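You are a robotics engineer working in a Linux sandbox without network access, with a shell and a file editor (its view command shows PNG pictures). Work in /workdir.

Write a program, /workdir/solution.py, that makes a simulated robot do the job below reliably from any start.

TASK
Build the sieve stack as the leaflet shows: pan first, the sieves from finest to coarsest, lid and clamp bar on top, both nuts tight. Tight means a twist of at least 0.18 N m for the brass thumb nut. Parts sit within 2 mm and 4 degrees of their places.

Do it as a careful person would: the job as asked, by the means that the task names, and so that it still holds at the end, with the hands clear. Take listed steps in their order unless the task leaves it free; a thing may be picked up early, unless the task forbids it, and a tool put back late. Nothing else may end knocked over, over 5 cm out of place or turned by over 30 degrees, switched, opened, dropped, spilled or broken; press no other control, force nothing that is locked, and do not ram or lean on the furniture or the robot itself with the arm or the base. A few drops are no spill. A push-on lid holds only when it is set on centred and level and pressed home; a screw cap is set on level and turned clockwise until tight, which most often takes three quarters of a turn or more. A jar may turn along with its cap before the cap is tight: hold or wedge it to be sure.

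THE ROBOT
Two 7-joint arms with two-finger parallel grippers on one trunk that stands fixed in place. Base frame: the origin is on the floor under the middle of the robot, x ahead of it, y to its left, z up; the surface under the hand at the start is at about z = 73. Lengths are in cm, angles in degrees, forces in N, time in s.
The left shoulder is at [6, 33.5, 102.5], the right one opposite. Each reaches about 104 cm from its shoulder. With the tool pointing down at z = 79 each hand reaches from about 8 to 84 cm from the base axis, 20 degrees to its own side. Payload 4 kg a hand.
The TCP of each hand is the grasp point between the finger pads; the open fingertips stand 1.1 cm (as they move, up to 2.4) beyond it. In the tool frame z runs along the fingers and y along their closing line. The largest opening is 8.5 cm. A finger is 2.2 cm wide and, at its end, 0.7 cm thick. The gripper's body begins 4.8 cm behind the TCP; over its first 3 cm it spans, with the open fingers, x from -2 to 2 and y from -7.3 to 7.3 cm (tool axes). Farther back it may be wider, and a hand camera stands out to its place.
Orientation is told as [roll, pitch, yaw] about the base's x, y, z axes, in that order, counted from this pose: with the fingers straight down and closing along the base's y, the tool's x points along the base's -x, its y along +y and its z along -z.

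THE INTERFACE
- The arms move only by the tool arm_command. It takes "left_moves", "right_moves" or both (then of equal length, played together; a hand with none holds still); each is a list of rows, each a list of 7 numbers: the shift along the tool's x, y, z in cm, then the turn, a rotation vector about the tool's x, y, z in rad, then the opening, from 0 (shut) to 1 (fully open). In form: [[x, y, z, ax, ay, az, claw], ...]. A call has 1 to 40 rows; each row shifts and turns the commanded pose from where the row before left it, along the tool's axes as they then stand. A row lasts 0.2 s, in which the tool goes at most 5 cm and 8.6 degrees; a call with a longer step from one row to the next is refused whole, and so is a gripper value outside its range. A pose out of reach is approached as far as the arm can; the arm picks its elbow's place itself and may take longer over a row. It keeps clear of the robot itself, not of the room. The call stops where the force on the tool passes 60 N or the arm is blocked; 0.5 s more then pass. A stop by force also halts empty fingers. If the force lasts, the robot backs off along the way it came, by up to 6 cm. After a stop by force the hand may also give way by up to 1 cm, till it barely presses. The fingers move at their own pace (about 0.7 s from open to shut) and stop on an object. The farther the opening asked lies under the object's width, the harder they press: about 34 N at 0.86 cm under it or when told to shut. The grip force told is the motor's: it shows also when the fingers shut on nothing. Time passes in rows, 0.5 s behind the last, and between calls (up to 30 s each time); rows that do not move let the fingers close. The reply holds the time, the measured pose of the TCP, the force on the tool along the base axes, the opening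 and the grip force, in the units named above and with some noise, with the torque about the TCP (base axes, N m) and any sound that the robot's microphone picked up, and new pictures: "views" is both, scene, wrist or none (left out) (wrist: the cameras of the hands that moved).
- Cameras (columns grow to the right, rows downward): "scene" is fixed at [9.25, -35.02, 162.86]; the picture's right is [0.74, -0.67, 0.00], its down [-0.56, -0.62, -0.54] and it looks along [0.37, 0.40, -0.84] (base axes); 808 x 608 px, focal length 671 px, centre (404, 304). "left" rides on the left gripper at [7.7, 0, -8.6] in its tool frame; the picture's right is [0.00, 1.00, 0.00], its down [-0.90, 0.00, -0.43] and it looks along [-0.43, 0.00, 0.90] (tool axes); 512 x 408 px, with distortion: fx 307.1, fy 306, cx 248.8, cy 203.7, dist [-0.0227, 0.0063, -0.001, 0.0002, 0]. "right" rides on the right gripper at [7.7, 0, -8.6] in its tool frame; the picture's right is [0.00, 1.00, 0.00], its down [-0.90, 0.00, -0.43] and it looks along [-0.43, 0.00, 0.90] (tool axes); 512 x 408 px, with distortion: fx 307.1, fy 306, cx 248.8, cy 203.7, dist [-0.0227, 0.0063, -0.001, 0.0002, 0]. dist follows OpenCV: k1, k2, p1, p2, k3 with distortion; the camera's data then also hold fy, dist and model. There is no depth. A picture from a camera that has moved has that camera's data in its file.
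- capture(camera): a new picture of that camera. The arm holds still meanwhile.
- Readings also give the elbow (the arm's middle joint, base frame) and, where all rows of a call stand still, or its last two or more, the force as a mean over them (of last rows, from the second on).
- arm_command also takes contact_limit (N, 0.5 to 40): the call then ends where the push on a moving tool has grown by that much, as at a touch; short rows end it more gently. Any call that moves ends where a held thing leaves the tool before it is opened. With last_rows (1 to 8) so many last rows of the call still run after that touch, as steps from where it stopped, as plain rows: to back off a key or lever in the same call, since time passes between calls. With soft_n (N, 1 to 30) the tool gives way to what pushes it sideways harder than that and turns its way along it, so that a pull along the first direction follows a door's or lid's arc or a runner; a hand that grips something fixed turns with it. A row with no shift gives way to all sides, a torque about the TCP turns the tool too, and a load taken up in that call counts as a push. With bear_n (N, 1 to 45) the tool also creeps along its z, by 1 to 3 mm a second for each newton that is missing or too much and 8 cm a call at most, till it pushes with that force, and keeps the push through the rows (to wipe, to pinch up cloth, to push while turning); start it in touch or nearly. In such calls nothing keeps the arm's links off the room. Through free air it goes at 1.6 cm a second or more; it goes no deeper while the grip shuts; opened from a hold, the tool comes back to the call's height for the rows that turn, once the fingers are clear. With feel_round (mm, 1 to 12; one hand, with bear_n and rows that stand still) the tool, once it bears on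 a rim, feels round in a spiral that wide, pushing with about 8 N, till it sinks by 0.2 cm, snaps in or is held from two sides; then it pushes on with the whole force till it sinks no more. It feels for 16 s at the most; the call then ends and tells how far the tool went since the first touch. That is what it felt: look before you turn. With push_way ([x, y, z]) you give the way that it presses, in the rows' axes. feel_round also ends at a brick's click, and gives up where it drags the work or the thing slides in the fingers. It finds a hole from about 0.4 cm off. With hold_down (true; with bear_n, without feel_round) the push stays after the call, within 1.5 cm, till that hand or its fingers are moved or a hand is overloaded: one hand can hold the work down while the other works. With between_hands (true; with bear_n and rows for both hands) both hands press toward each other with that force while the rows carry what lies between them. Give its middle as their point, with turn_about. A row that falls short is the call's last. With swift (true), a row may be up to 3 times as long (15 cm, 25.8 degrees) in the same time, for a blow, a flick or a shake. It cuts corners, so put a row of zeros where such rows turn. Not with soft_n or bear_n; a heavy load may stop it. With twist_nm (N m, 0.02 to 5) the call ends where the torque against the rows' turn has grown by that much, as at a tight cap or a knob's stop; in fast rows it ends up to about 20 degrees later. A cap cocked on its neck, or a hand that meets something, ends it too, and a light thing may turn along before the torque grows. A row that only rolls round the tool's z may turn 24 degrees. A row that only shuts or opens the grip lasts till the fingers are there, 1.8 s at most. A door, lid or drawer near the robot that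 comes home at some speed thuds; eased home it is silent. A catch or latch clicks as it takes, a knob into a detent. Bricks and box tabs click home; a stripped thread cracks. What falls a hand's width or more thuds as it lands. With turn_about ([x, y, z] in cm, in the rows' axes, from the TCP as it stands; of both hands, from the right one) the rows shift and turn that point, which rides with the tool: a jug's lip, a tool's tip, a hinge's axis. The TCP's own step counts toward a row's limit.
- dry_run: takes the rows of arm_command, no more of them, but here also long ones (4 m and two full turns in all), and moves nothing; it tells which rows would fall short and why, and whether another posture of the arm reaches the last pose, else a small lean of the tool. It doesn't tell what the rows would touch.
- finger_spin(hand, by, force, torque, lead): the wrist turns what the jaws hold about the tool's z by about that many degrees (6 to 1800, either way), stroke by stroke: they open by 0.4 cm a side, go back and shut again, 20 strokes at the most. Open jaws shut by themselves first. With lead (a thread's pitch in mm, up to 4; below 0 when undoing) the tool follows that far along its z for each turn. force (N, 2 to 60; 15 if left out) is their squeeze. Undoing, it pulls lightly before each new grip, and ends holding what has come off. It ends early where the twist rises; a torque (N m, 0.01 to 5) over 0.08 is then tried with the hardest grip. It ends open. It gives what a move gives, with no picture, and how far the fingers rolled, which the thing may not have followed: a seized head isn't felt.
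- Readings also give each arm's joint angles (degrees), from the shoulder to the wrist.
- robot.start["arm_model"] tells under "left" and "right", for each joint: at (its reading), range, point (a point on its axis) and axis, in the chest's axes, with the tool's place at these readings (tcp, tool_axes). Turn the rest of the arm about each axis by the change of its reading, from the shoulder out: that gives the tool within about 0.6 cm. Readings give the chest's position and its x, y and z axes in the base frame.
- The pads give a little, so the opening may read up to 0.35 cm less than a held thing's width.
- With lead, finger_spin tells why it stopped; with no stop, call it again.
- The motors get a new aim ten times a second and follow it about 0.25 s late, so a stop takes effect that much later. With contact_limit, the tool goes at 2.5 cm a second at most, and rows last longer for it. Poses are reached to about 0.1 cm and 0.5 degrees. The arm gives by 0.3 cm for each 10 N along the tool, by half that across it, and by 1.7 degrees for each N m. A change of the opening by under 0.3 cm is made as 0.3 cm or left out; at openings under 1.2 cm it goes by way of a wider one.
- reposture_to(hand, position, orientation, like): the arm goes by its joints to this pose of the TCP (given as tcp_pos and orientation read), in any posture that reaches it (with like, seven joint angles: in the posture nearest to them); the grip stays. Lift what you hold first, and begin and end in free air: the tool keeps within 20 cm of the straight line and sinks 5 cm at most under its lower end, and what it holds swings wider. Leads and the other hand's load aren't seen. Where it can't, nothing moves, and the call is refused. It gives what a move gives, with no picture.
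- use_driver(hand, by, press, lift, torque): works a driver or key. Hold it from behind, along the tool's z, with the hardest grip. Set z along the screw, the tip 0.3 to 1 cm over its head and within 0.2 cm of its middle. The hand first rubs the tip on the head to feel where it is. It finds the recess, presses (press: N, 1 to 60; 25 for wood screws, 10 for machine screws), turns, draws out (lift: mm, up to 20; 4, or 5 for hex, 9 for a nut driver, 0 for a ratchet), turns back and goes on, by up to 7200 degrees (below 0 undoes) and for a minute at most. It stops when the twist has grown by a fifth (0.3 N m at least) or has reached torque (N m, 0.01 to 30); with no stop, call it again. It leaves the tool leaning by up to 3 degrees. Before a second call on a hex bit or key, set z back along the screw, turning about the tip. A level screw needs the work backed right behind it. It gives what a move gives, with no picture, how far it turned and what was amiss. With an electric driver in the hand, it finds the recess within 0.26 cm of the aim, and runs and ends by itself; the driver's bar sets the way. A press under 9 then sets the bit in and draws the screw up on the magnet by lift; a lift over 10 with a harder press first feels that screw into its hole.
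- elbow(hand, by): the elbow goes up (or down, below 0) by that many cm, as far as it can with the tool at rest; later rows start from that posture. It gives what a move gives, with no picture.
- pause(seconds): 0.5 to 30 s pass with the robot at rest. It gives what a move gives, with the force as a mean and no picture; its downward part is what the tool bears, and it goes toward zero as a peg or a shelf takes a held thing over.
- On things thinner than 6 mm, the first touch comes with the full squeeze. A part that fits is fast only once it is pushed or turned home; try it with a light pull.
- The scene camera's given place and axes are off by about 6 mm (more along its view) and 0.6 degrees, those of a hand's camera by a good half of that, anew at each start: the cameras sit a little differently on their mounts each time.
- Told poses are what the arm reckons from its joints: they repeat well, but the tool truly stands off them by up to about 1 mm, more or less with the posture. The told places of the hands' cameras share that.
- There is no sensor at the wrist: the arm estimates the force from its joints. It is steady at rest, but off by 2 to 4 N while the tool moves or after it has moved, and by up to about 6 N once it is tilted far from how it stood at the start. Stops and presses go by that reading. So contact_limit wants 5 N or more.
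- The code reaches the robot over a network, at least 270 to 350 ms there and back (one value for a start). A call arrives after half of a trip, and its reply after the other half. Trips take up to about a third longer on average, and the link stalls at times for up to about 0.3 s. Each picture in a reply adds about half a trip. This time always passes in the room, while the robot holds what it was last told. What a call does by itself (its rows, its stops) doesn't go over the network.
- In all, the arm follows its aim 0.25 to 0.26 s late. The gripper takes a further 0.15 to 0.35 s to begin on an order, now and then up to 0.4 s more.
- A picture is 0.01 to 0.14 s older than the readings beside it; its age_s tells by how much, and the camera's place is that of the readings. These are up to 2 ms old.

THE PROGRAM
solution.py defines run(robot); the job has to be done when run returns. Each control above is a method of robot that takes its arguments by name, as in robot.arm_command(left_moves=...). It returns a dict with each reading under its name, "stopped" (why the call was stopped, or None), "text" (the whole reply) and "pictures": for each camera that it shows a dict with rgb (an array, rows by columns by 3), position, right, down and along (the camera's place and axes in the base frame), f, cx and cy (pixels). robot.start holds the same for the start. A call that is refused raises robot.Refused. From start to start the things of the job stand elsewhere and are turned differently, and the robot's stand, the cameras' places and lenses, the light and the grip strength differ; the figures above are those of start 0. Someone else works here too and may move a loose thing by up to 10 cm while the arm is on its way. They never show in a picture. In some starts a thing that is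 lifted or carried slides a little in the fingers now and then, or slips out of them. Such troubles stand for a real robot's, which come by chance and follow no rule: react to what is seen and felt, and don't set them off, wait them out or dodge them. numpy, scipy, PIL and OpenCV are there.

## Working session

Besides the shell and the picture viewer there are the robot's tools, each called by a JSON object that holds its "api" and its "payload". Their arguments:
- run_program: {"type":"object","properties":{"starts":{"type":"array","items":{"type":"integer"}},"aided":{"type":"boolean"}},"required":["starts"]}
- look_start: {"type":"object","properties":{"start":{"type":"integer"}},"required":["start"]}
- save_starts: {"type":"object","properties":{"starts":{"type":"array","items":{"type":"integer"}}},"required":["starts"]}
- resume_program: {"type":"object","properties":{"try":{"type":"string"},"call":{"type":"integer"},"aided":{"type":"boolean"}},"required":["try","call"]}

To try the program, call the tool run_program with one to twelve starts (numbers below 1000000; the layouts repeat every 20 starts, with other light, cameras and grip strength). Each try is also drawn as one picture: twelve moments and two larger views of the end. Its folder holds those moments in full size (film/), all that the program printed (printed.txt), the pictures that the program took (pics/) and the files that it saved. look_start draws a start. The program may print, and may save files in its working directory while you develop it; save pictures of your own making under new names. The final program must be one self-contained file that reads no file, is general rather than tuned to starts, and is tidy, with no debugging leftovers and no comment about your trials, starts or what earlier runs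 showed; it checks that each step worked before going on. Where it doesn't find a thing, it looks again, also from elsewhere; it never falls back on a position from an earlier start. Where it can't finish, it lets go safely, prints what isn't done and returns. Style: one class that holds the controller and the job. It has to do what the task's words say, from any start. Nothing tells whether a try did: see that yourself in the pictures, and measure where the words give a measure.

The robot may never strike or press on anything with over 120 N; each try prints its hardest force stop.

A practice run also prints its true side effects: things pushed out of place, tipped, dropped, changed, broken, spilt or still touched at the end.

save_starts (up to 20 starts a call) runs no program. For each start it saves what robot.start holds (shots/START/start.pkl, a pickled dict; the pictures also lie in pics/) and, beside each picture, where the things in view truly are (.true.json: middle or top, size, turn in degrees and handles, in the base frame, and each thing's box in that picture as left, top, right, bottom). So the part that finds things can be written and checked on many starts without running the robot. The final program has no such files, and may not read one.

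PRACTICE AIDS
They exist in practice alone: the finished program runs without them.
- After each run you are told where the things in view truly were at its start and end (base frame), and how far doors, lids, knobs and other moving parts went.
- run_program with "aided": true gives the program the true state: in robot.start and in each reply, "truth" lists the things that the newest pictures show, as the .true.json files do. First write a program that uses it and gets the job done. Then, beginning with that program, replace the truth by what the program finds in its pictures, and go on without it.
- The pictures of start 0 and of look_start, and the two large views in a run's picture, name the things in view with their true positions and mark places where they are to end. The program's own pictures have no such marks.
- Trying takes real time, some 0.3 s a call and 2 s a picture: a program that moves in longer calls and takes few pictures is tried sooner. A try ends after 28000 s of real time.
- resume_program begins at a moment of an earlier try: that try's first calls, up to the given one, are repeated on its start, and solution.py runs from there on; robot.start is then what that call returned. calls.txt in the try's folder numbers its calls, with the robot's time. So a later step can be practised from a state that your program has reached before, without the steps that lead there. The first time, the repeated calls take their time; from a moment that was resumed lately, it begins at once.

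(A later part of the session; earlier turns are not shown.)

```bash
cd /workdir; cat dev/p3*.py
```

```text
# ---------------------------------------------------------------- the things of the job

POST_Y, STUD_TOP = 6.4, 19.8
PLATE = box((-5.5, 5.5), (-8.5, 8.5), (0.0, 2.2))
BEAM = box((-7.98, 7.98), (-1.3, 1.3), (0.0, 1.17))
PLANK = box((-12.0, 12.0), (-36.0, 36.0), (-1.0, 0.0))

BASE = shape([PLATE] + [cylinder(radius, low, high, y=y) for y in (-POST_Y, POST_Y)
                        for radius, low, high in ((0.645, 2.2, 17.5), (0.39, 17.5, 19.7), (0.3, 19.7, STUD_TOP))],
             box_edges(PLATE, low_too=False) + rims((3.69, 2.2))
             + [rim for y in (-POST_Y, POST_Y) for rim in rims((0.645, 2.2), (0.645, 17.5), (0.3, STUD_TOP), y=y)])
BOARD = shape([PLANK], box_edges(PLANK, low_too=False))
TABLE = shape([box((-200.0, 200.0), (-200.0, 200.0), (-30.0, 0.0))])
WALL = shape([box((-200.0, 200.0), (-200.0, -62.0), (0.0, 200.0))])
LEAFLET = shape([box((-0.3, 6.0), (-21.5, 21.5), (0.0, 30.0))])

# The loose parts.
#   paint    points on the faces that have its colour
#   leans    the ways it may lie, as (degrees, in how many directions)
#   pinch    the point between the pads, which close along y; it lies depth beyond the TCP
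#   floor    the height under which the fingertips may not go
#   slants   how far the tool may lean about the closing line; slides: how far it may hold off the pinch
#   entry    how far it goes down into its seat; play: how far off it may be and still go in
#   thread   how far it is then screwed down
RING_SOLIDS = [cylinder(3.6, 0.0, 0.77), cylinder(3.96, 0.77, 3.4, bore=3.7), cylinder(3.7, 0.77, 0.96)]
RING_RIMS = rims((3.96, 3.4), (3.7, 3.4), (3.96, 0.77), (3.7, 0.96), (3.6, 0.0))
RING_TRAITS = dict(paint=np.vstack(rims((3.83, 3.4), (3.96, 1.5), (3.96, 2.7), (3.7, 1.7), (3.7, 2.7))),
                   leans=((0, 1), (13, 4)), pinch=(0.0, 3.745, 2.5), depth=1.7, floor=1.3, width=0.5, opening=3.0,
                   slants=(0, 9, 18, 27), slides=(0,), entry=0.7, play=0.15, thread=0.0)
PAN = shape(RING_SOLIDS, RING_RIMS, **RING_TRAITS)
SIEVE = shape(RING_SOLIDS, RING_RIMS + rims((3.4, 0.96)), **RING_TRAITS)
LID = shape([cylinder(3.6, 0.0, 0.77), cylinder(3.93, 0.77, 1.1), cylinder(1.375, 1.1, 2.38)],
            rims((3.93, 1.1), (1.375, 1.1), (1.375, 2.38), (3.6, 0.0)),
            paint=np.vstack(rims((3.4, 1.1), (2.2, 1.1), (3.0, 0.0))),
            leans=((0, 1), (13, 4)), pinch=(0.0, 0.0, 1.9), depth=1.8, floor=1.35, width=2.75, opening=5.5,
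            slants=(0, 9, 18, 27), slides=(0,), entry=0.7, play=0.15, thread=0.0)
BAR = shape([BEAM], box_edges(BEAM) + [circle(0.42, z, x) for x in (-POST_Y, POST_Y) for z in (0.0, 1.17)],
            paint=np.vstack([line((-5.5, y, z), (5.5, y, z)) for y, z in ((0, 0), (0, 1.17), (-1.3, 0.6), (1.3, 0.6))]),
            leans=((0, 1), (7, 4)), pinch=(0.0, 0.0, 0.85), depth=1.8, floor=0.28, width=2.6, opening=4.5,
            slants=(0, 9, 18, 27), slides=(0, 2, 3.3), entry=2.3, play=0.12, thread=0.0)
NUT = shape([cylinder(1.5, 0.0, 0.31), cylinder(1.1, 0.31, 0.67), cylinder(1.5, 0.67, 1.9), cylinder(1.2, 1.9, 2.0)],
            rims((1.5, 0.0), (1.5, 0.31), (1.5, 0.67), (1.5, 1.9), (0.39, 2.0), (0.39, 0.0)),
            paint=np.vstack(rims((0.9, 0.0), (0.9, 2.0), (1.5, 1.3))),
            leans=((0, 1), (26, 6), (90, 12), (180, 1)), pinch=(0.0, 0.0, 1.05), depth=1.8, floor=0.3, width=3.0,
            opening=5.0, slants=(0, 15, 30, 45, 60, 75, 90, 135), slides=(0,), entry=0.3, play=0.08, thread=0.8)

# The stack from the bottom up: each part's name, shape, colour, and its place in the frame of the base.
STACK = [("pan", PAN, "grey", shift(z=1.5)),
         ("finest sieve", SIEVE, "blue", shift(z=4.2)),
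         ("fine sieve", SIEVE, "green", shift(z=6.9)),
         ("medium sieve", SIEVE, "gold", shift(z=9.6)),
         ("coarse sieve", SIEVE, "red", shift(z=12.3)),
         ("lid", LID, "grey", shift(z=15.0)),
         ("clamp bar", BAR, "grey", shift(z=17.5) @ turn("z", 90)),
         ("left nut", NUT, "gold", shift(0.0, POST_Y, 18.7)),
         ("right nut", NUT, "gold", shift(0.0, -POST_Y, 18.7))]
THREAD_PITCH = 0.125

# Log ratios red/green and blue/green, counted from those of the wooden table.
COLOURS = {"wood": (0.02, 0.0), "grey": (-0.17, 0.25), "blue": (-0.67, 0.79), "green": (-0.82, -0.27),
           "red": (1.0, 0.1), "gold": (0.07, -0.75)}
GRID = 0.4
GRID_X, GRID_Y = np.meshgrid(np.arange(14.0, 100.0, GRID), np.arange(-70.0, 70.0, GRID), indexing="ij")


def thing(name, body, colour="grey", seat=None, place=None):
    """Something on the table. grip is its pose in the frame of the tool that holds it;
    tried lists the tool poses from which it could not be taken."""
    return SimpleNamespace(name=name, body=body, colour=colour, seat=seat, pose=place,
                           grip=None, views=[], tried=[], done=False)


def middle(body, place):
    return carry(place, (body.low + body.high) / 2)


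def lowest(body, place):
    return carry(place, body.edges[:, :3])[:, 2].min()


# ---------------------------------------------------------------- finding them

def log_ratios(colours):
    logs = np.log(colours + 6.0)
    return logs[..., [0, 2]] - logs[..., 1:2]


def colour_share(view, points, colour):
    """For each point, from 0 to 1, how surely the view shows that colour there."""
    ratios = log_ratios(sample(view.image, project(view, points)[0][None])[0]) - view.wood
    distances = {name: np.linalg.norm(ratios - centre, axis=1) for name, centre in COLOURS.items()}
    own = distances.pop(colour)
    return np.clip(0.5 + (np.min(list(distances.values()), axis=0) - own) / 0.15, 0.0, 1.0)


def seen_cells(view, height, others=()):
    """The cells of the plan that the view shows at a height, and their points."""
    points = np.stack([GRID_X, GRID_Y, np.full_like(GRID_X, height)], -1).reshape(-1, 3)
    cells = np.flatnonzero(in_sight(view, points, others))
    cells = cells[::len(cells) // 32000 + 1]
    return cells, points[cells]


def wood_colour(views):
    """The colour that most of the table has in these views."""
    colours = []
    for view in views:
        points = seen_cells(view, TABLE_Z)[1]
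        if len(points):
            colours.append(sample(view.image, project(view, points)[0][None])[0])
    ratios = log_ratios(np.vstack(colours))
    return np.median(ratios[ratios[:, 1] <= np.percentile(ratios[:, 1], 75)], axis=0)


def colour_plan(views, colour, height, others=()):
    """The table from above: how much of a colour the views show in each cell, and how well they see it."""
    total, weight = np.zeros(GRID_X.size), np.zeros(GRID_X.size)
    for view in views:
        cells, points = seen_cells(view, height, others)
        if len(cells):
            rays = view.camera[:3, 3] - points
            steepness = (rays[:, 2] / np.linalg.norm(rays, axis=1)) ** 4
            total[cells] += steepness * colour_share(view, points, colour)
            weight[cells] += steepness
    return (total / np.maximum(weight, 1e-9)).reshape(GRID_X.shape), (weight > 0).reshape(GRID_X.shape) * 1.0


def stencil(body, yaw, behind):
    """The body's outline from above and a band round it, as masks on the plan's grid."""
    count = int((np.abs([body.low[:2], body.high[:2]]).max() + 5.0) / GRID)
    x, y = np.meshgrid(*[np.arange(-count, count + 1) * GRID] * 2, indexing="ij")
    points = carry(turn("z", -yaw), np.stack([x, y, np.full_like(x, 0.9)], -1))
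    gap = gap_to(body.solids, points)
    return (gap < 0.1) * 1.0, ((gap > 0.7) & (gap < 2.2) & (behind | (points[..., 0] < 0))) * 1.0


def outline_peaks(plan, body, yaws, allowed, count, behind=True):
    """The places and turns at which the body's outline matches the plan best."""
    colour, seen = plan
    best, best_yaw = np.full(colour.shape, -1.0), np.zeros(colour.shape)
    for yaw in yaws:
        means = []
        for mask in stencil(body, yaw, behind):
            cover = cv2.filter2D(seen, -1, mask, borderType=cv2.BORDER_CONSTANT)
            found = cv2.filter2D(colour, -1, mask, borderType=cv2.BORDER_CONSTANT)
            means.append(found / np.maximum(cover, 0.6 * mask.sum()))
        match = np.where(allowed, means[0] - means[1], -1.0)
        best_yaw[match > best] = yaw
        best = np.maximum(best, match)
    peaks = []
    while len(peaks) < count and best.max() > 0.08:
        cell = np.unravel_index(best.argmax(), best.shape)
        peaks.append((shift(GRID_X[cell], GRID_Y[cell]) @ turn("z", best_yaw[cell]), best[cell]))
        best[np.hypot(GRID_X - GRID_X[cell], GRID_Y - GRID_Y[cell]) < 3.5] = -1.0
    return peaks


def best_fit(body, guesses, views, others=(), stiffness=FREE, keep=3):
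    """The best of the fits that begin at the guesses."""
    rough = sorted((fit(body, guess, views, others, COARSE, stiffness) for guess in guesses), key=lambda r: -r[1])
    return max((fit(body, place, views, others, FINE, stiffness) for place, _ in rough[:keep]), key=lambda r: r[1])


def find_base(views):
    """The base's likeliest pose and how well it matches."""
    plan = colour_plan(views, "grey", TABLE_Z + 3.0)
    peaks = outline_peaks(plan, BASE, range(-90, 90, 6), plan[1] > 0, 5)
    guesses = [shift(z=TABLE_Z + 1.0) @ place for place, _ in peaks]
    return best_fit(BASE, guesses, views, stiffness=LEVEL) if guesses else (None, 0.0)


def find_leaflet(views, base):
    """The pose of the leaflet that leans behind the base, or None where the views do not show it."""
    plan = colour_plan(views, "grey", TABLE_Z, [base])
    foot = shape([box((0.0, 3.0), (-21.0, 21.0), (0.0, 1.0))])
    peaks = outline_peaks(plan, foot, range(-32, 33, 2), GRID_X > base.pose[0, 3] + 12.0, 1, behind=False)
    return shift(z=TABLE_Z) @ peaks[0][0] @ turn("y", 27) if peaks and peaks[0][1] > 0.4 else None


def lying_guesses(body, spot, leans):
    """Poses in which the body may lie over a spot; leans lists (degrees, in how many directions)."""
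    guesses = []
    for lean, count in leans:
        for heading in np.arange(count) * 360.0 / count:
            place = spot @ turn((math.cos(math.radians(heading)), math.sin(math.radians(heading)), 0.0), lean)
            place = place @ shift(*-middle(body, np.eye(4)))
            guesses.append(shift(z=TABLE_Z + (0.1 if lean % 90 else 0.7) - lowest(body, place)) @ place)
    return guesses


def shows_colour(part, place, views):
    """The share of the part's painted faces that has its colour in the views."""
    shares = []
    for view in views:
        points = part.body.paint[:, :3]
        eye = carry(inverse(place), view.camera[:3, 3])
        points = carry(place, points[~hidden(part.body.solids, eye, points, -0.02)])
        points = points[in_sight(view, points)]
        shares += list(colour_share(view, points, part.colour)) if len(points) else []
    return sum(shares) / (len(shares) + 5)


def views_of(place, views, count):
    """The views that show a place best."""
    showing = [view for view in views if in_sight(view, place[None, :3, 3] + UP)[0]]
    return sorted(showing, key=lambda view: np.linalg.norm(view.camera[:3, 3] - place[:3, 3]))[:count]


def find_part(part, views, others, allowed):
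    """The part's pose and how well it matches, searched for over the allowed cells of the plan."""
    plan = colour_plan(views, part.colour, TABLE_Z + 0.7 + 0.6 * part.body.high[2], others[:1])
    for other in others:
        cells = np.stack([GRID_X, GRID_Y, np.full_like(GRID_X, middle(other.body, other.pose)[2])], -1)
        cells = carry(inverse(other.pose), cells)
        cells[..., 2] = 0.85
        allowed = allowed & (gap_to(other.body.solids, cells) > 0.7 * part.body.high[1])
    best = None, 0.0
    peaks = outline_peaks(plan, part.body, range(-90, 90, 6) if part.body is BAR else [0], allowed, 3)
    for spot, match in peaks:
        near = views_of(shift(z=TABLE_Z + 1.0) @ spot, views, 4)
        if match < 0.5 * peaks[0][1] or not near:
            continue
        place, score = best_fit(part.body, lying_guesses(part.body, spot, part.body.leans), near, others)
        if score > best[1] and abs(lowest(part.body, place) - TABLE_Z - 0.5) < 1.2 and shows_colour(part, place, near) > 0.3:
            best = place, score
    return best


def settled(body, place, score, views, others):
    """The fit laid flat on the board or the table, if that matches about as well as the free one."""
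    lean = 90.0 * round(tilt(place) / 90.0)
    if abs(tilt(place) - lean) > 14.0:
        return place, score
    axis = place[:3, 2] * (1, 1, 0) if lean == 90.0 else UP * math.cos(math.radians(lean))
    centre = middle(body, place)
    flat = shift(*centre) @ align(place[:3, 2], axis) @ shift(*-centre) @ place
    height = lowest(body, flat) - TABLE_Z
    if not -0.6 < height < 1.6:
        return place, score
    flat, flat_score = fit(body, shift(z=(height > 0.5) - height) @ flat, views, others, FINE, RESTING)
    return (flat, flat_score) if flat_score > score - 0.04 else (place, score)
```

```bash
cd /workdir; cat dev/p4*.py dev/p5*.py dev/p6*.py
```

```text
# ---------------------------------------------------------------- reach, clearance and routes

SIDE = {"left": 1, "right": -1}
OTHER = {"left": "right", "right": "left"}
UPPER_ARM, FOREARM, HAND_LENGTH = 42.08, 31.44, 30.95
DOWN = turn("y", 180)
HAND_BODY = [cylinder(3.8, -14.0, -10.0), cylinder(4.7, -35.0, -14.0), box((-5.4, -3.0), (-1.5, 1.5), (-12.0, -8.3)),
             box((3.5, 9.8), (-1.25, 1.25), (-12.2, -8.3)), box((3.5, 7.2), (-4.55, 4.55), (-16.5, -14.2))]
IDLE_HAND = shape([cylinder(11.0, -36.0, 3.0)])
COMFORT = 1.5
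FLOORS = (5.5, 7.0, 12.0, 17.0, 23.0)
GATES = [[(x, y), (x, 0.0)] for x in (-8.5, 7.0, 9.3) for y in (0.0, 11.0, 18.0)] + [[(0.0, y)] for y in (7.0, 12.5, 18.0)]
HOME_Z = TABLE_Z + 33.0


@functools.lru_cache(maxsize=None)
def hand_cloud(width):
    """Points on the hand's surface in the tool's frame."""
    return skin(finger_solids(width) + HAND_BODY)


def shoulder(hand):
    return np.array([6.0, 33.5 * SIDE[hand], 102.5])


def home(hand):
    return shift(42.0, 20.0 * SIDE[hand], HOME_Z) @ turn("z", 25 * SIDE[hand]) @ DOWN


def posture(hand, tools):
    """For each tool pose, with the elbow up: how far the wrist is from the shoulder, its bend and its roll."""
    line_out = tools[:, :3, 3] - HAND_LENGTH * tools[:, :3, 2] - shoulder(hand)
    reach = np.linalg.norm(line_out, axis=1)
    axis = unit(line_out)
    along = (UPPER_ARM ** 2 - FOREARM ** 2 + reach ** 2) / (2 * reach)
    lifted = np.array([-0.2, 0.2 * SIDE[hand], 1.0])
    lifted = unit(lifted - (axis @ lifted)[:, None] * axis) * np.sqrt(np.maximum(UPPER_ARM ** 2 - along ** 2, 0))[:, None]
    forearm = np.einsum("nij,ni->nj", tools[:, :3, :3], unit((reach - along)[:, None] * axis - lifted))
    return reach, np.degrees(np.arccos(np.clip(forearm[:, 2], -1, 1))), np.degrees(np.arctan2(forearm[:, 1], forearm[:, 0]))


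def strain(hand, tools):
    """How awkward each tool pose is for the arm; infinite where it cannot take it."""
    reach, bend, roll = posture(hand, tools)
    cost = ((np.maximum(reach - 68.0, 0) / 2.5) ** 2 + (np.maximum(30.0 - reach, 0) / 2.5) ** 2
            + (np.maximum(bend - 95.0, 0) / 8.0) ** 2 + (np.maximum(np.abs(roll) - 95.0, 0) / 25.0) ** 2)
    return np.where((reach < 72.8) & (reach > 25.5) & (bend < 112.0) & (np.abs(roll) < 155.0), cost, np.inf)


def turning(hand, start, tools):
    """The cost of rolling the wrist from one tool pose to each of the others."""
    return np.abs(posture(hand, tools)[2] - posture(hand, start[None])[2]) / 200.0


def within_reach(hand, tool):
    """The tool pose, drawn level toward the shoulder as far as the arm needs."""
    line_out = tool[:3, 3] - HAND_LENGTH * tool[:3, 2] - shoulder(hand)
    excess = np.linalg.norm(line_out[:2]) - math.sqrt(max(71.0 ** 2 - line_out[2] ** 2, 0.0))
    return shift(*(-max(excess, 0.0) * unit(line_out[:2]))) @ tool


def clearances(cloud, tools, obstacles):
    """The gap, up to COMFORT, that the cloud keeps from each obstacle at each tool pose."""
    result = np.empty((len(tools), len(obstacles)))
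    for index, other in enumerate(obstacles):
        local = (inverse(other.pose) @ tools).astype(np.float32)
        points = local[:, :3, :3] @ cloud.T.astype(np.float32) + local[:, :3, 3:]
        near = np.ones(points[:, 0].shape, bool)
        for axis in range(3):
            near &= (points[:, axis] > other.body.low[axis] - COMFORT) & (points[:, axis] < other.body.high[axis] + COMFORT)
        gaps = np.full(near.shape, COMFORT)
        gaps[near] = gap_to(other.body.solids, points.transpose(0, 2, 1)[near])
        result[:, index] = np.minimum(gaps.min(1), COMFORT)
    return result


def awkwardness(hand, stations, cloud, obstacles):
    """The cost of each option; stations lists, for each point of the motion, one tool pose an option."""
    cost = np.max([strain(hand, tools) for tools in stations], axis=0)
    able = np.isfinite(cost)
    if able.any():
        gaps = np.min([clearances(cloud, tools[able], obstacles) for tools in stations], axis=0)
        below = np.array([other.body is TABLE or other.body is BOARD for other in obstacles])
        gaps = np.where(below, np.minimum(4.0 * gaps + 0.3, COMFORT), gaps)
        cost[able] += np.where(gaps.min(1) < 0.1, np.inf, (2.0 * (COMFORT - gaps) ** 2).sum(1))
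    return cost


def viewpoint(target, distance, yaw, pitch=0.0, roll=0.0):
    """A tool pose whose camera has the target in plain view, clear of the fingers."""
    rotation = turn("z", yaw) @ turn("y", pitch) @ turn("x", roll) @ DOWN
    spot = CAMERA_MOUNT[:3, 3] + distance * np.array([-0.3, 0.0, 0.954])
    return shift(*(np.asarray(target) - carry(rotation, spot))) @ rotation


def to_state(tool):
    """A tool pose as place, lean from the vertical and spin, in which routes run straight."""
    lean = align(-UP, tool[:3, 2])
    level = lean.T @ tool @ DOWN
    return np.r_[tool[:3, 3], rotation_vector(lean)[:2], math.atan2(level[1, 0], level[0, 0])]


def from_states(states):
    tools = np.tile(np.eye(4), (len(states), 1, 1))
    lean = Rotation.from_rotvec(np.c_[states[:, 3:5], np.zeros(len(states))])
    tools[:, :3, :3] = (lean * Rotation.from_rotvec(states[:, 5:] * UP)).as_matrix() @ DOWN[:3, :3]
    tools[:, :3, 3] = states[:, :3]
    return tools


def leg(start, end, step, parts=1):
    """Tool poses from one state to another, so many parts a row."""
    change = end - start
    count = parts * max(1, math.ceil(np.linalg.norm(change[:3]) / step),
                        math.ceil(math.degrees(np.linalg.norm(change[3:5]) + abs(change[5])) / 8.2))
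    return from_states(start + change * np.arange(1, count + 1)[:, None] / count)


def straight(start, end, step=4.5):
    """Tool poses, one a row, along the short way between two poses."""
    first, last = to_state(start), to_state(end)
    last[5] -= math.tau * round((last[5] - first[5]) / math.tau)
    return list(leg(first, last, step))


def rolled(tool, degrees, step, about=(0.0, 0.0, 0.0)):
    """Tool poses, one a row, for a roll that is clockwise above zero, about a point in the tool's frame."""
    angles = np.linspace(0.0, degrees, math.ceil(abs(degrees) / step) + 1)
    return [tool @ shift(*about) @ turn("z", angle) @ inverse(shift(*about)) for angle in angles]


def corner_lists(hand, start, goal, cloud, loaded):
    """Ways between two tool poses, each as its corners near the start and near the goal.
    A load may also stay low till it is beside its goal, and rise there."""
    def over(tool, floor):
        return within_reach(hand, shift(z=max(TABLE_Z + floor - carry(tool, cloud)[:, 2].min(), 0.0)) @ tool)

    for floor, leave, arrive in itertools.product(FLOORS, (0.0, -8.0), (0.0, -8.0)):
        out, gate = shift(leave) @ start, shift(arrive) @ goal
        yield [out, over(out, floor)], [over(gate, floor), gate]
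    halt = home(hand)[:3, 3] + 4.0 * UP
    yield [over(start, FLOORS[-1]), shift(*halt)], [shift(*halt), over(goal, FLOORS[-1])]
    side = math.copysign(1.0, start[1, 3] - goal[1, 3])
    for floor, gate, top in itertools.product(FLOORS[:2], GATES if loaded else (), (0.0, FLOORS[-1])):
        spots = [shift(x, side * y) @ goal for x, y in gate]
        lows = [over(shift(z=-TABLE_Z) @ spot, floor) for spot in spots]
        yield [over(start, floor)], lows + [over(spots[-1], top), over(goal, top)]


def routes(hand, start, roll, goal, cloud, obstacles, hazard=None):
    """Clear ways from a tool pose, at which the wrist has that roll, to another; the cheapest first.
    With a load, hazard gives the cost of a row at each tool pose."""
    first, last = to_state(start), to_state(goal)
    rolls = np.unwrap(posture(hand, np.r_[[start], leg(first, last, 3.0)])[2], period=360.0)
    last[5] -= math.tau * round((rolls[-1] + 360.0 * round((roll - rolls[0]) / 360.0)) / 360.0)
    options = {}
    for early, late in corner_lists(hand, start, goal, cloud, hazard is not None):
        states = ([first] + [np.r_[tool[:3, 3], first[3:]] for tool in early]
                  + [np.r_[tool[:3, 3], last[3:]] for tool in late] + [last])
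        legs = [(a, b) for a, b in zip(states, states[1:]) if np.abs(a - b).max() > 1e-9] or [(first, last)]
        tools = np.concatenate([leg(a, b, 4.5, parts=3) for a, b in legs])
        length = sum(np.linalg.norm((a - b)[:3]) + 2.0 for a, b in legs)
        options[round(length + (hazard(tools).sum() / 3 if hazard else 0.0), 6)] = legs, tools
    needed = np.minimum(clearances(cloud, np.array([start, goal]), obstacles).min(0) - 0.1, COMFORT - 0.3)
    for cost in sorted(options):
        legs, tools = options[cost]
        if all((clearances(cloud, tools[offset::3], obstacles) >= needed).all() for offset in range(3)):
            path = []
            for a, b in legs:
                path += path[-1:] + list(leg(a, b, 4.5))
            yield path


def rows_along(start, tools, width):
    """The rows of arm_command that lead from a tool pose through the others."""
    steps = [inverse(a) @ b for a, b in zip([start] + list(tools), tools)]
    return [np.r_[step[:3, 3], rotation_vector(step), min(width / 8.5, 1.0)].round(6).tolist() for step in steps]
# ---------------------------------------------------------------- holding and setting down

APPROACH, HOVER = 6.0, 1.5


def spun(body, place):
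    """The poses in which the body fills the same room."""
    return np.array([place @ turn("z", heading) for heading in range(0, 360, 180 if body is BAR else 15)])


def either_way(values):
    return sorted({*values, *(-value for value in values)})


def holds(body, slants):
    """The tool's poses in the body's frame, each with the cost of its slant and slide."""
    tips = skin(finger_solids(body.width)[::6])
    sides = (0, 180) if body.pinch[1] else (0,)
    for slant, slide, side in itertools.product(either_way(slants), either_way(body.slides), sides):
        hold = shift(slide) @ shift(*body.pinch) @ turn("y", slant) @ turn("z", side) @ DOWN @ shift(z=-body.depth)
        raised = max(body.floor - carry(hold, tips)[:, 2].min(), 0.0) if abs(slant) < 70 else 0.3
        yield 0.05 * abs(slant) + 0.3 * abs(slide), shift(z=raised) @ hold


def grasp_cloud(body):
    """Points on the hand as it is open round the body, and on its fingers as they hold it."""
    return np.vstack([hand_cloud(body.opening), skin(finger_solids(body.width)[::6])])


def pick_costs(hand, body, tools, obstacles):
    return awkwardness(hand, [tools, tools @ shift(z=-APPROACH)], grasp_cloud(body), obstacles)


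def best_place(hand, body, hold, target, obstacles, start):
    """The cost and the pose of the best of the target's places for a body that is held so, from a tool pose."""
    tools = target.places @ hold
    stations = [tools, shift(z=body.entry + HOVER) @ tools]
    stations += [target.places @ turn("z", -angle) @ hold for angle in target.screwing]
    costs = awkwardness(hand, stations, grasp_cloud(body), obstacles) + target.costs + turning(hand, start, tools)
    return costs.min(), target.places[costs.argmin()]


def best_grasp(hand, part, slants, target, obstacles):
    """The best way for the hand to take the part to the target: its cost, the part's pose turned so that
    the pads close along its y, and the tool's pose in that frame."""
    places = spun(part.body, part.pose)
    options = []
    for cost, hold in holds(part.body, slants):
        tools = places @ hold
        costs = cost + pick_costs(hand, part.body, tools, obstacles)
        for tool in part.tried:
            costs += 4.0 * ((tools[:, :3, :3] * tool[:3, :3]).sum((1, 2)) > 2.8)
        options.append((costs, hold))
    best = np.inf, None, None
    for costs, hold in sorted(options, key=lambda option: option[0].min()):
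        if costs.min() < best[0]:
            easiest = places[costs.argmin()] @ hold
            cost, goal = best_place(hand, part.body, hold, target, obstacles, easiest)
            costs = costs + cost + turning(hand, goal @ hold, places @ hold) - turning(hand, goal @ hold, easiest[None])
            best = min(best, (costs.min(), places[costs.argmin()], hold), key=lambda option: option[0])
    return best


def seat_target(body, seat):
    """The poses in which a body is set into its seat, or onto its thread."""
    places = spun(body, shift(z=body.thread) @ seat)
    return SimpleNamespace(places=places, costs=0.0, screwing=(90, 180) if body.thread else ())


def rest_target(body, spot):
    """The poses in which a body may be set down on a spot. A nut rights itself from a lean, or is laid on its side."""
    leans = {0: 0.0, 15: 0.5, -15: 0.5, 30: 1.5, -30: 1.5, 90: 8.0, -90: 8.0} if body is NUT else {0: 0.0}
    places, costs = [], []
    for lean, cost in leans.items():
        place = turn("y", lean) @ shift(*-middle(body, np.eye(4)))
        place = shift(z=-lowest(body, place)) @ place
        places += [spot @ turn("z", heading) @ place for heading in range(0, 360, 30)]
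        costs += [cost] * 12
    return SimpleNamespace(places=np.array(places), costs=np.array(costs), screwing=())


def grip_in_view(body, grip, view):
    """The pose of a held body in the tool's frame by the view, and how well it matches."""
    before = view.tool @ grip
    place, score = fit(body, before, [view], (), FINE, HELD, before)
    guesses = [before @ shift(*body.pinch) @ shift(z=-drop) @ turn("y", lean) @ inverse(shift(*body.pinch))
               for lean in (0, -12, 12, -25, 25) for drop in (0.0, 0.5)]
    slid, slid_score = max((fit(body, guess, [view], (), COARSE + FINE, SLID, guess) for guess in guesses),
                           key=lambda result: result[1])
    if slid_score > score + 0.08:
        place, score = slid, slid_score
    return inverse(view.tool) @ place, score
# ---------------------------------------------------------------- the controller and the job

USUAL_JOINTS = [10.0, 11.0, -10.0, 92.0, 2.0, 78.0, 133.0]
FIRST_TURN, WOUND_BACK, SCREWING_HEIGHT = 200.0, 135.0, 3.15
TIGHTENING_TORQUE, PROVEN_TORQUE = 0.3, 0.26


class SieveStacker:
    """Builds the sieve stack with both hands, steered by the hand cameras."""

    def __init__(self, robot):
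        self.robot = robot
        self.readings = dict(robot.start)
        self.offset = {hand: np.zeros(3) for hand in SIDE}
        self.bias = {hand: np.zeros(3) for hand in SIDE}
        self.mount = {hand: np.eye(4) for hand in SIDE}
        self.wood = {}
        self.aim = {hand: self.measured(hand) for hand in SIDE}
        self.opening = {hand: 8.5 for hand in SIDE}
        self.load = {hand: None for hand in SIDE}
        self.table = thing("table", TABLE, place=shift(z=TABLE_Z))
        self.wall, self.leaflet = thing("wall", WALL), thing("leaflet", LEAFLET)
        self.base, self.board = thing("base", BASE), thing("board", BOARD)
        self.parts = [thing(*entry) for entry in STACK]

    # ------------------------------------------------------------ moving

    def measured(self, hand):
        """The tool's pose by the newest readings."""
        angles = self.readings[hand + "_orientation"]
        place = np.array(self.readings[hand + "_tcp_pos"]) + self.bias[hand]
        return pose(Rotation.from_euler("xyz", angles, degrees=True).as_matrix(), place) @ DOWN

    def wrist_roll(self, hand):
        return -SIDE[hand] * self.readings[hand + "_joint angles"][6]

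    def command(self, control, **arguments):
        reply = getattr(self.robot, control)(**arguments)
        self.readings.update(reply)
        return reply

    def move(self, hand, tools, width=None, look=False, bound=False, **options):
        """Takes the tool through the poses, one a row; bound says that it holds something fast and may lag.
        The reply tells whether it arrived, and may hold a view."""
        if width is not None:
            self.opening[hand] = width
        rows = rows_along(self.aim[hand], list(tools) + [tools[-1]] * look, self.opening[hand])
        while rows:
            batch, rows = rows[:40], rows[40:]
            if look and not rows:
                options["views"] = "wrist"
            reply = self.command("arm_command", **{hand + "_moves": batch}, **options)
            if reply["stopped"]:
                break
        reply["view"] = self.view_of(hand, reply) if "views" in options else None
        reached = self.measured(hand)
        error = np.r_[reached[:3, 3] - tools[-1][:3, 3], rotation_vector(reached @ inverse(tools[-1]))]
        error = np.zeros(6) if bound else error
        astray = reply["stopped"] or np.linalg.norm(error[:3]) > 0.5 or np.linalg.norm(error[3:]) > 0.03
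        self.aim[hand] = reached if astray else nudge(tools[-1], 0.4 * error)
        reply["arrived"] = not astray
        return reply

    def go(self, hand, goal, step=4.5, **options):
        """Moves the tool straight to a pose, by so many cm a row."""
        return self.move(hand, straight(self.aim[hand], goal, step), **options)

    def rise(self, hand, height, **options):
        return self.go(hand, shift(z=height) @ self.aim[hand], 1.5, **options)

    def set_fingers(self, hand, width):
        self.move(hand, [self.aim[hand]], width, bound=True)

    def obstacles(self, hand, but=None):
        idle = thing("hand", IDLE_HAND, place=self.aim[OTHER[hand]])
        things = [self.table, self.wall, self.board, self.base, self.leaflet, idle] + self.parts
        return [other for other in things if other.pose is not None and other is not but]

    def hazard(self, load, tools):
        """How bad a slip would be at each tool pose: the higher, and the nearer to the table's edge, the worse."""
        x, _, z = (inverse(self.board.pose) @ tools @ load.grip)[:, :3, 3].T
        return np.maximum(z, 0.0) * np.where(x < -9.0, 3.0, 1.0)

    def travel(self, hand, goal, width=None, look=False):
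        """Moves the hand and its load to a pose by a clear way; None where it does not get there."""
        load = self.load[hand]
        widths = {round(self.readings[hand + "_width"] * 2) / 2} | ({width} if width else set())
        clouds = [hand_cloud(one) for one in widths] + ([carry(load.grip, skin(load.body.solids))] if load else [])
        for last_try in (False, True):
            ways = routes(hand, self.aim[hand], self.wrist_roll(hand), goal, np.vstack(clouds),
                          self.obstacles(hand, load), load and functools.partial(self.hazard, load))
            ways = list(itertools.islice(ways, 4))
            for path in ways:
                rows = rows_along(self.aim[hand], path[::-(len(path) // 40 + 1)][::-1], self.opening[hand])
                if "every row is in reach" in self.robot.dry_run(**{hand + "_moves": rows})["text"]:
                    reply = self.move(hand, path, width, look)
                    return reply if reply["arrived"] else None
            if last_try or not ways:
                return None
            self.reposture(hand)

    def reposture(self, hand):
        """Takes the arm up and into its usual posture."""
        above = shift(z=max(HOME_Z - self.aim[hand][2, 3], 0.0)) @ self.aim[hand]
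        self.go(hand, within_reach(hand, above), 2.0)
        try:
            self.command("reposture_to", hand=hand, position=home(hand)[:3, 3].tolist(),
                         orientation=[0.0, 0.0, 25.0 * SIDE[hand]], like=USUAL_JOINTS)
        except self.robot.Refused:
            return
        self.aim[hand] = self.measured(hand)

    def parking(self, hand):
        x, y = self.base.pose[:2, 3]
        return shift(min(x - 6.0, 42.0), y + 34.0 * SIDE[hand], TABLE_Z + 27.0) @ turn("z", 90 * SIDE[hand]) @ DOWN

    def park(self, hand):
        """Takes the hand out of the other's way."""
        if np.linalg.norm((self.parking(hand) - self.aim[hand])[:3, 3]) > 3.0:
            if not self.travel(hand, self.parking(hand)):
                self.reposture(hand)
                self.travel(hand, self.parking(hand))

    # ------------------------------------------------------------ looking

    def view_of(self, hand, reply):
        view = make_view(reply["pictures"][hand], hand, reply[hand + "_width"])
        self.calibrated(view)
        self.bias[hand] = view.tool[:3, 3] - reply[hand + "_tcp_pos"]
        return view

    def calibrated(self, view):
        """Puts the view's camera where it truly is."""
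        told = shift(*self.offset[view.hand]) @ view.told
        view.camera, view.tool = told @ self.mount[view.hand], told @ inverse(CAMERA_MOUNT)
        view.wood = self.wood.get(view.hand)

    def view_costs(self, hand, tools):
        return awkwardness(hand, [np.array(tools)], hand_cloud(8.5), self.obstacles(hand))

    def look_from(self, hand, tools):
        """A view from each of the poses that the hand can get to."""
        views = []
        for tool in (within_reach(hand, tool) for tool in tools):
            if np.isfinite(self.view_costs(hand, [tool])[0]):
                reply = self.travel(hand, tool, 8.5, look=True)
                if reply:
                    views.append(reply["view"])
        return views

    def look_at(self, hand, target, distance, count):
        """Views of a point from several sides."""
        tools = np.array([viewpoint(target, distance, SIDE[hand] * yaw, pitch, roll) for yaw in range(0, 181, 30)
                          for pitch, roll in ((0, 0), (-20, 0), (20, 0), (0, 20), (0, -20))])
        costs = self.view_costs(hand, tools)
        rays = unit((tools @ CAMERA_MOUNT)[:, :3, 3] - target)
        views = []
        while len(views) < count and np.isfinite(costs.min()):
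            turning = np.abs(posture(hand, tools)[2] - self.wrist_roll(hand))
            best = np.argmin(costs + turning / 60.0)
            views += self.look_from(hand, [tools[best]])
            costs += np.maximum(45.0 - np.degrees(np.arccos(np.minimum(rays @ rays[best], 1.0))), 0.0) / 5.0
            costs[best] = np.inf
        return views
```

```bash
cd /workdir; cat dev/p7*.py dev/p9*.py
```

```text
    def locate_base(self):
        """Finds the base from high up, well enough to move round it."""
        best = None, 0.0
        for spots in ((), ((54.0, 14.0), (36.0, 8.0), (50.0, 34.0))):
            for hand in sorted(SIDE, key=lambda one: -abs(self.aim[one][1, 3])):
                if self.readings[hand + "_joint angles"][1] < 0:
                    self.reposture(hand)
                tools = [pose(home(hand)[:3, :3], (x, y * SIDE[hand], HOME_Z)) for x, y in spots]
                views = self.look_from(hand, tools + [home(hand)])
                if views:
                    self.learn_wood(hand, views)
                    best = max(best, find_base(views), key=lambda result: result[1])
            if best[1] > 0.53:
                break
        if best[1] < 0.4:
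            raise RuntimeError("the base was not found")
        self.place_table(best[0])

    def place_table(self, base):
        """Sets the poses of the base and of what stands fixed round it."""
        self.place_base(base)
        self.board.pose, self.wall.pose = self.base.pose @ shift(3.0), self.base.pose

    def place_base(self, place):
        """Sets the pose of the base and of the parts that are fitted."""
        self.base.pose = pose(place[:3, :3], (*place[:2, 3], TABLE_Z + 1.0))
        for part in self.parts:
            if part.done:
                part.pose = self.base.pose @ part.seat

    def follow_base(self, views):
        """Keeps track of the base, which stands loose; False where the views do not show it near its place."""
        others = [part for part in self.parts if part.pose is not None]
        place, score = fit(BASE, self.base.pose, views, others, FINE, RESTING)
        if score < 0.5:
            guesses = [self.base.pose @ shift(0.7 * x, 0.7 * y) @ turn("z", 6 * yaw)
                       for x, y, yaw in itertools.product((-1, 0, 1), repeat=3)]
            place, score = best_fit(BASE, guesses, views, others, RESTING)
        if score > 0.42:
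            self.place_base(place)
        return score > 0.42

    def regain_base(self, hand):
        """Takes the hand away and lets the other one look for the base."""
        self.go(hand, shift(z=max(HOME_Z - 4.0 - self.aim[hand][2, 3], 0.0)) @ self.aim[hand], 2.0)
        self.park(hand)
        views = self.look_at(OTHER[hand], carry(self.base.pose, 8.0 * UP), 32.0, 3)
        if not self.follow_base(views):
            place, score = find_base(views)
            if score < 0.25:
                raise RuntimeError("the base was not found again")
            self.place_base(place)
            self.follow_base(views)
        self.park(OTHER[hand])

    def learn_wood(self, hand, views):
        self.wood[hand] = wood_colour(views)
        for view in views:
            self.calibrated(view)

    def calibrate(self, hand, first):
        """Measures how the hand's camera sits from views of the base, and ties the hand's frame to the base."""
        side, centre = SIDE[hand], self.base.pose[:3, 3]
        tools = [shift(*centre) @ shift(-5.0, 5.0 * side, 25.0) @ turn("z", side * yaw) @ DOWN
                 for yaw in (30, 90, 150, 210)]
        tools += [viewpoint(centre + 8.0 * UP, distance, side * yaw, pitch, roll) for distance, yaw, pitch, roll in
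                  ((27, 150, -20, 0), (30, 100, 0, 20), (27, 60, -20, 0), (30, 60, 20, 0), (30, 30, 0, -20))]
        views = self.look_from(hand, tools)
        error, place, score = fit_mount(self.base, views)
        if len(views) < 4 or score < 0.4:
            raise RuntimeError(f"the {hand} camera could not be calibrated on the base")
        if first:
            self.place_table(place)
        self.mount[hand], self.offset[hand] = error, self.base.pose[:3, 3] - place[:3, 3]
        self.bias[hand] = self.bias[hand] + self.offset[hand]
        self.aim[hand] = shift(*self.offset[hand]) @ self.aim[hand]
        return views

    def survey(self, hand):
        """Views of the hand's half of the table."""
        side, centre = SIDE[hand], self.base.pose[:3, 3]
        return self.look_from(hand, [
            viewpoint(centre + (x, side * y, 1.0), distance, side * yaw, pitch) for x, y, distance, yaw, pitch in
            ((15, 7, 35, 25, 0), (10, 27, 33, 45, 0), (3, 33, 32, 90, 8), (0, 20, 32, 120, 0))])

    def take_stock(self):
        """Calibrates both cameras and finds the leaflet and the parts."""
        views = []
        for hand in SIDE:
            self.park(OTHER[hand])
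            close = self.calibrate(hand, first=not views)
            wide = self.survey(hand)
            self.wood[hand] = wood_colour(wide or close)
            views += close + wide
        for view in views:
            self.calibrated(view)
        self.leaflet.pose = find_leaflet(views, self.base)
        for body, part in itertools.product((SIEVE, LID, PAN, BAR, NUT), self.parts):
            if part.body is body:
                self.find(part, views)
        left, right = self.parts[-2:]
        if left.pose is not None and right.pose is not None and left.pose[1, 3] < right.pose[1, 3]:
            left.pose, left.views, right.pose, right.views = right.pose, right.views, left.pose, left.views

    def neighbours(self, part):
        return [self.base] + [other for other in self.parts if other is not part and other.pose is not None]

    def find(self, part, views):
        """Whether the views show the part somewhere on the table."""
        x, y = self.base.pose[:2, 3]
        allowed = (np.abs(GRID_X - x - 4.0) < 24.0) & (np.abs(GRID_Y - y) < 54.0)
        if self.leaflet.pose is not None:
            cells = np.stack([GRID_X, GRID_Y, np.full_like(GRID_X, TABLE_Z)], -1)
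            allowed &= carry(inverse(self.leaflet.pose), cells)[..., 0] < -1.0
        others = self.neighbours(part)
        place, score = find_part(part, views, others, allowed)
        if score < 0.33:
            return False
        part.views = views_of(place, views, 4)
        part.pose = settled(part.body, place, score, part.views, others)[0]
        return True

    def search(self, part):
        """Looks for a part that is not where it was: first round that place, then over the whole table."""
        spot = self.base.pose[:3, 3] if part.pose is None else part.pose[:3, 3]
        hand = self.nearer_hand(spot)
        part.pose = None
        self.park(OTHER[hand])
        views = self.look_at(hand, (*spot[:2], TABLE_Z + 2.0), 30.0, 2)
        for one in (hand, OTHER[hand]):
            if views and self.find(part, views):
                return
            self.park(OTHER[one])
            views += self.survey(one)
        if not self.find(part, views):
            raise RuntimeError(f"the {part.name} was not found")

    def nearer_hand(self, point):
        return "left" if point[1] > self.base.pose[1, 3] else "right"

    def track(self, part, views, afresh=False):
        """Refines the part's pose with new views; False where it is no longer there."""
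        body, others = part.body, self.neighbours(part)
        place, score = fit(body, part.pose, views, others, COARSE[1:] + FINE)
        if np.linalg.norm(middle(body, place) - middle(body, part.pose)) > 1.0 or score < 0.25:
            return False
        part.views = (views + part.views)[:5]
        guesses = [part.pose]
        if afresh:
            heading = math.degrees(math.atan2(part.pose[1, 0], part.pose[0, 0]))
            guesses += lying_guesses(body, shift(*middle(body, part.pose)[:2]) @ turn("z", heading), body.leans)
        part.pose = settled(body, *best_fit(body, guesses, part.views, others), part.views, others)[0]
        return True

    # ------------------------------------------------------------ taking and setting down

    def free_spot(self, hand, part):
        """A level spot on the board with room for the part."""
        radius = part.body.high[0]
        spots = np.array([self.base.pose @ shift(x, SIDE[hand] * y) for x in np.arange(radius - 7.0, 13.5 - radius)
                          for y in np.arange(radius + 10.0, 34.5 - radius)])
        room = np.min([gap_to(other.body.solids, carry(inverse(other.pose), spots[:, :3, 3] + UP))
                       for other in self.neighbours(part)], axis=0) - radius
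        from_middle = np.linalg.norm(spots[:, :2, 3] - carry(self.base.pose, (3.0, 24.0 * SIDE[hand], 0.0))[:2], axis=1)
        return spots[np.argmax(np.minimum(room, 8.0) - 0.1 * from_middle)]

    def plan(self, part):
        """The hand that is to take the part, the part's pose turned for it, and the tool's pose in that frame."""
        upright = tilt(part.pose) < 3.0
        for direct in (True, False) if upright or part.body is not NUT else (False,):
            options = []
            for hand in SIDE:
                target = (seat_target(part.body, self.base.pose @ part.seat) if direct
                          else rest_target(part.body, self.free_spot(hand, part)))
                slants = (0,) if direct and part.body is NUT else part.body.slants
                obstacles = [other for other in self.obstacles(hand, part) if other.body is not IDLE_HAND]
                obstacles.append(thing("hand", IDLE_HAND, place=self.parking(OTHER[hand])))
                cost, place, hold = best_grasp(hand, part, slants, target, obstacles)
                across = max(SIDE[hand] * (self.base.pose[1, 3] - part.pose[1, 3]), 0.0)
                options.append((cost + 0.2 * across, hand, place, hold))
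            cost, hand, place, hold = min(options, key=lambda option: option[0])
            if np.isfinite(cost):
                return hand, place, hold
        return None

    def pick_up(self, part):
        """Takes the part. Gives the hand that holds it, or None after a failed try."""
        body = part.body
        if body is NUT or tilt(part.pose) > 1.0 or len(part.views) < 2:
            hand = self.nearer_hand(part.pose[:3, 3])
            self.park(OTHER[hand])
            views = self.look_at(hand, middle(body, part.pose), 17.0 if body is NUT else 21.0, 2)
            if views and not self.track(part, views, afresh=True):
                return self.search(part)
        plan = self.plan(part)
        if plan is None:
            return self.search(part)
        hand, part.pose, hold = plan
        part.tried.append(part.pose @ hold)
        self.park(OTHER[hand])
        reply = self.travel(hand, part.pose @ hold @ shift(z=-APPROACH), body.opening, look=True)
        if not reply or not self.track(part, [reply["view"]]):
            return self.search(part)
        tool = part.pose @ hold
        if not np.isfinite(pick_costs(hand, body, tool[None], self.obstacles(hand, part))[0]):
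            return None
        self.go(hand, tool @ shift(z=-APPROACH / 2), 1.5)
        reply = self.go(hand, tool, 0.5, look=True, contact_limit=10.0)
        if reply["arrived"] and self.track(part, [reply["view"]]):
            error = inverse(self.measured(hand)) @ part.pose @ hold
            if np.linalg.norm(error[:3, 3]) < 0.5:
                if body is NUT and abs(error[0, 3]) > 0.06:
                    self.go(hand, self.aim[hand] @ shift(error[0, 3]))
                self.set_fingers(hand, 0.0)
                part.grip, part.views, self.load[hand] = inverse(hold), [], part
                if self.holding(hand) and self.check_grip(hand, self.rise(hand, 4.0, look=True)):
                    part.tried = []
                    return hand
        self.let_go(hand, body.opening)
        return self.search(part)

    def holding(self, hand):
        body = self.load[hand].body
        return abs(self.readings[hand + "_width"] - body.width) < 0.33

    def check_grip(self, hand, reply):
        """Whether the load is still in the fingers; takes from the reply's view how it sits there."""
        part = self.load[hand]
        if self.holding(hand) and reply and reply["view"]:
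            part.grip, part.views = grip_in_view(part.body, part.grip, reply["view"])[0], [reply["view"]]
        part.pose = self.measured(hand) @ part.grip
        return self.holding(hand)

    def let_go(self, hand, width):
        """Opens the fingers and backs off; gives a view of what they held."""
        self.set_fingers(hand, width)
        self.load[hand] = None
        return self.go(hand, self.aim[hand] @ shift(z=-APPROACH), 1.5, look=True)["view"]

    def bring(self, hand, target):
        """Carries the load to just over the best of the target's places, and gives that place; else None."""
        part = self.load[hand]
        for _ in range(3):
            cost, place = best_place(hand, part.body, inverse(part.grip), target, self.obstacles(hand, part), self.aim[hand])
            if not np.isfinite(cost):
                return None
            over = shift(z=part.body.entry + HOVER) @ place
            reply = self.travel(hand, over @ inverse(part.grip), look=True)
            if not self.check_grip(hand, reply):
                return None
            error = inverse(over) @ part.pose
            if reply and np.linalg.norm(error[:3, 3]) < 0.6 and tilt(error) < 4.0:
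                return place
        return None

    def lower(self, hand, place, start):
        """Lowers the load from a height over the place until it touches; gives how high over the place it is."""
        part = self.load[hand]
        tool = place @ inverse(part.grip)
        self.go(hand, shift(z=start) @ tool, 1.0)
        reply = self.go(hand, shift(z=-0.7) @ tool, 0.18, look=True, contact_limit=7.0)
        self.check_grip(hand, reply)
        return middle(part.body, part.pose)[2] - middle(part.body, place)[2]

    def set_aside(self, hand):
        """Sets the load down on a free spot of the board."""
        part = self.load[hand]
        place = self.bring(hand, rest_target(part.body, self.free_spot(hand, part)))
        if place is not None:
            self.lower(hand, place, 0.8)
        elif self.holding(hand):
            raise RuntimeError(f"no place was found to set the {part.name} down")
        self.let_go(hand, part.body.opening)
        self.search(part)

    # ------------------------------------------------------------ fitting the parts

    def put_in(self, hand):
        """Carries the load to its seat and sets it in; gives its place there, or None."""
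        part = self.load[hand]
        for _ in range(3):
            if part.body.thread and angle_between(part.grip[:3, 2], -UP) > 5.0:
                return None
            place = self.bring(hand, seat_target(part.body, self.base.pose @ part.seat))
            if place is None:
                return None
            on_base = inverse(self.base.pose) @ place
            if self.follow_base(part.views):
                return on_base if self.insert(hand, on_base) else None
            self.regain_base(hand)
        return None

    def insert(self, hand, on_base):
        """Lowers the load into its seat; where it catches on the rim, tries round about."""
        part = self.load[hand]
        body = part.body
        for way in (None, 0, 180, 60, 240, 120, 300):
            aside = np.zeros(3) if way is None else carry(turn("z", way), (1.2 * body.play, 0.0, 0.0))
            place = shift(*aside) @ self.base.pose @ on_base
            target = SimpleNamespace(places=place[None], costs=0.0, screwing=())
            cost = best_place(hand, body, inverse(part.grip), target, self.obstacles(hand, part), self.aim[hand])[0]
            if not np.isfinite(cost) or (body.thread and angle_between(part.grip[:3, 2], -UP) > 5.0):
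                return False
            height = self.lower(hand, place, body.entry + 0.5)
            if not self.holding(hand):
                return False
            if -0.45 < height < 0.4 and tilt(part.pose) < 3.5 and (not body.thread or self.start_thread(hand)):
                return True
            if not self.check_grip(hand, self.rise(hand, body.entry + 1.2 - height, look=True)):
                return False
            self.follow_base(part.views)
        return False

    def start_thread(self, hand):
        """Turns the held nut under a light push. The thread has caught if the nut goes down with the turn."""
        resting, axis = self.aim[hand], self.load[hand].grip[:3, 3]
        self.move(hand, [shift(z=-0.25) @ resting], bound=True)
        height = self.measured(hand)[2, 3]
        self.move(hand, rolled(self.aim[hand], FIRST_TURN, 8.0, axis), bound=True)
        sunk = height - self.measured(hand)[2, 3]
        caught = sunk > 0.5 * THREAD_PITCH * FIRST_TURN / 360.0
        if not caught:
            self.move(hand, rolled(shift(z=0.2) @ self.aim[hand], -FIRST_TURN, 8.0, axis), bound=True)
        return caught and self.holding(hand)

    def release_at(self, hand, part, on_base):
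        """Lets go of the part at a place on the base and sees where it stays."""
        part.pose = self.base.pose @ on_base
        views = [self.let_go(hand, part.body.opening)]
        self.follow_base(views)
        place, others = self.base.pose @ on_base, self.neighbours(part)
        part.pose, score = fit(part.body, place, views, others, FINE, RESTING)
        part.views = views
        if score > max(fit(part.body, place, views, others, COARSE + FINE)[1] - 0.08, 0.35) and self.in_seat(part):
            return
        part.pose = place
        views = self.look_at(hand, middle(part.body, place), 19.0, 2)
        if not self.follow_base(views):
            self.regain_base(hand)
        part.pose = self.base.pose @ on_base
        if not self.track(part, views):
            self.search(part)

    def in_seat(self, part):
        """Whether the part was last seen in its seat, or a nut on its thread."""
        error = inverse(self.base.pose @ part.seat) @ part.pose
        x, y, z = error[:3, 3]
        return math.hypot(x, y) < 0.2 and -0.2 < z < part.body.thread + 0.2 and tilt(error) < 4.0

    def regrip(self, hand, place):
        """Winds the open hand back and takes hold of the nut at its place."""
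        path = rolled(self.aim[hand], self.wrist_roll(hand) - WOUND_BACK, 23.0)
        upright = align(path[-1][:3, 2], -UP) @ path[-1]
        goal = pose(upright[:3, :3], place[:3, 3] + SCREWING_HEIGHT * UP)
        arrived = self.move(hand, path + straight(path[-1], goal, 1.0))["arrived"]
        if arrived:
            self.set_fingers(hand, 0.0)
        return arrived and abs(self.readings[hand + "_width"] - NUT.width) < 0.33

    def twist_borne(self, hand):
        """Twists the held nut a little more and lets go: the wrist's torque falls by what the nut bore."""
        tool = shift(z=self.measured(hand)[2, 3] - self.aim[hand][2, 3]) @ self.aim[hand]
        self.move(hand, rolled(tool, 4.0, 2.0), bound=True)
        loaded = self.command("pause", seconds=0.5)[hand + "_wrist_torque"][2]
        self.set_fingers(hand, NUT.opening)
        return loaded - self.readings[hand + "_wrist_torque"][2]

    def screw_down(self, hand, nut):
        """Runs the nut down its thread and tightens it, slowly and with a push that keeps the base from turning."""
        seat, hold = self.base.pose @ nut.seat, min(holds(NUT, (0,)))[1]
        cost, place = best_place(hand, NUT, hold, seat_target(NUT, seat), self.obstacles(hand, nut), self.aim[hand])
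        if not np.isfinite(cost) or not self.travel(hand, place @ hold @ shift(z=-APPROACH), NUT.opening):
            return False
        left = np.clip(nut.pose[2, 3] - seat[2, 3], 0.0, NUT.thread - THREAD_PITCH * FIRST_TURN / 360.0)
        tight = False
        for _ in range(20):
            if tight or not self.regrip(hand, shift(z=left) @ seat):
                break
            last_turns = left < 1.3 * THREAD_PITCH
            angle, step, push = (195.0, 5.0, 0.35) if last_turns else (270.0, 23.0, 0.15)
            start, roll = self.aim[hand], self.wrist_roll(hand)
            reply = self.move(hand, rolled(shift(z=-push) @ start, angle, step), bound=True, twist_nm=TIGHTENING_TORQUE)
            turned = roll - self.wrist_roll(hand) if reply["stopped"] else angle
            left = max(left - THREAD_PITCH * turned / 360.0, 0.0)
            if last_turns or reply["stopped"]:
                tight = self.twist_borne(hand) > PROVEN_TORQUE
            else:
                self.set_fingers(hand, NUT.opening)
        self.release_at(hand, nut, shift(z=0.0 if tight else left) @ nut.seat)
        return tight and self.in_seat(nut) and nut.pose[2, 3] < seat[2, 3] + 0.2

    def fetch(self, part):
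        """One try at bringing the part into its seat. Gives the hand that took it, if any."""
        hand = self.pick_up(part)
        if hand is None:
            return None
        on_base = self.put_in(hand)
        if on_base is not None:
            self.release_at(hand, part, on_base)
        elif self.holding(hand):
            self.set_aside(hand)
        else:
            self.let_go(hand, part.body.opening)
            self.search(part)
        return hand

    def install(self, part):
        """Fits the part, trying again after whatever goes wrong."""
        hand = self.nearer_hand((self.base.pose @ part.seat)[:3, 3])
        if part.pose is None:
            self.search(part)
        for _ in range(10):
            if not self.in_seat(part):
                hand = self.fetch(part) or hand
            if self.in_seat(part) and (not part.body.thread or self.screw_down(hand, part)):
                part.done = True
                return self.place_base(self.base.pose)
        raise RuntimeError(f"the {part.name} could not be fitted")

    def build(self):
        try:
            self.locate_base()
            self.take_stock()
            for part in self.parts:
                self.install(part)
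        except (RuntimeError, self.robot.Refused) as trouble:
            print(f"Stopped: {trouble}.")
        self.withdraw()
        missing = [part.name for part in self.parts if not part.done]
        print("Not done: " + ", ".join(missing) + "." if missing else "The stack is built and both nuts are tight.")

    def withdraw(self):
        """Sets down what a hand still holds and takes both hands clear."""
        for hand in SIDE:
            if self.load[hand]:
                self.go(hand, shift(z=-30.0) @ self.aim[hand], 0.4, contact_limit=7.0)
                self.let_go(hand, self.load[hand].body.opening)
            if self.base.pose is not None:
                self.park(hand)

def run(robot):
    SieveStacker(robot).build()
```

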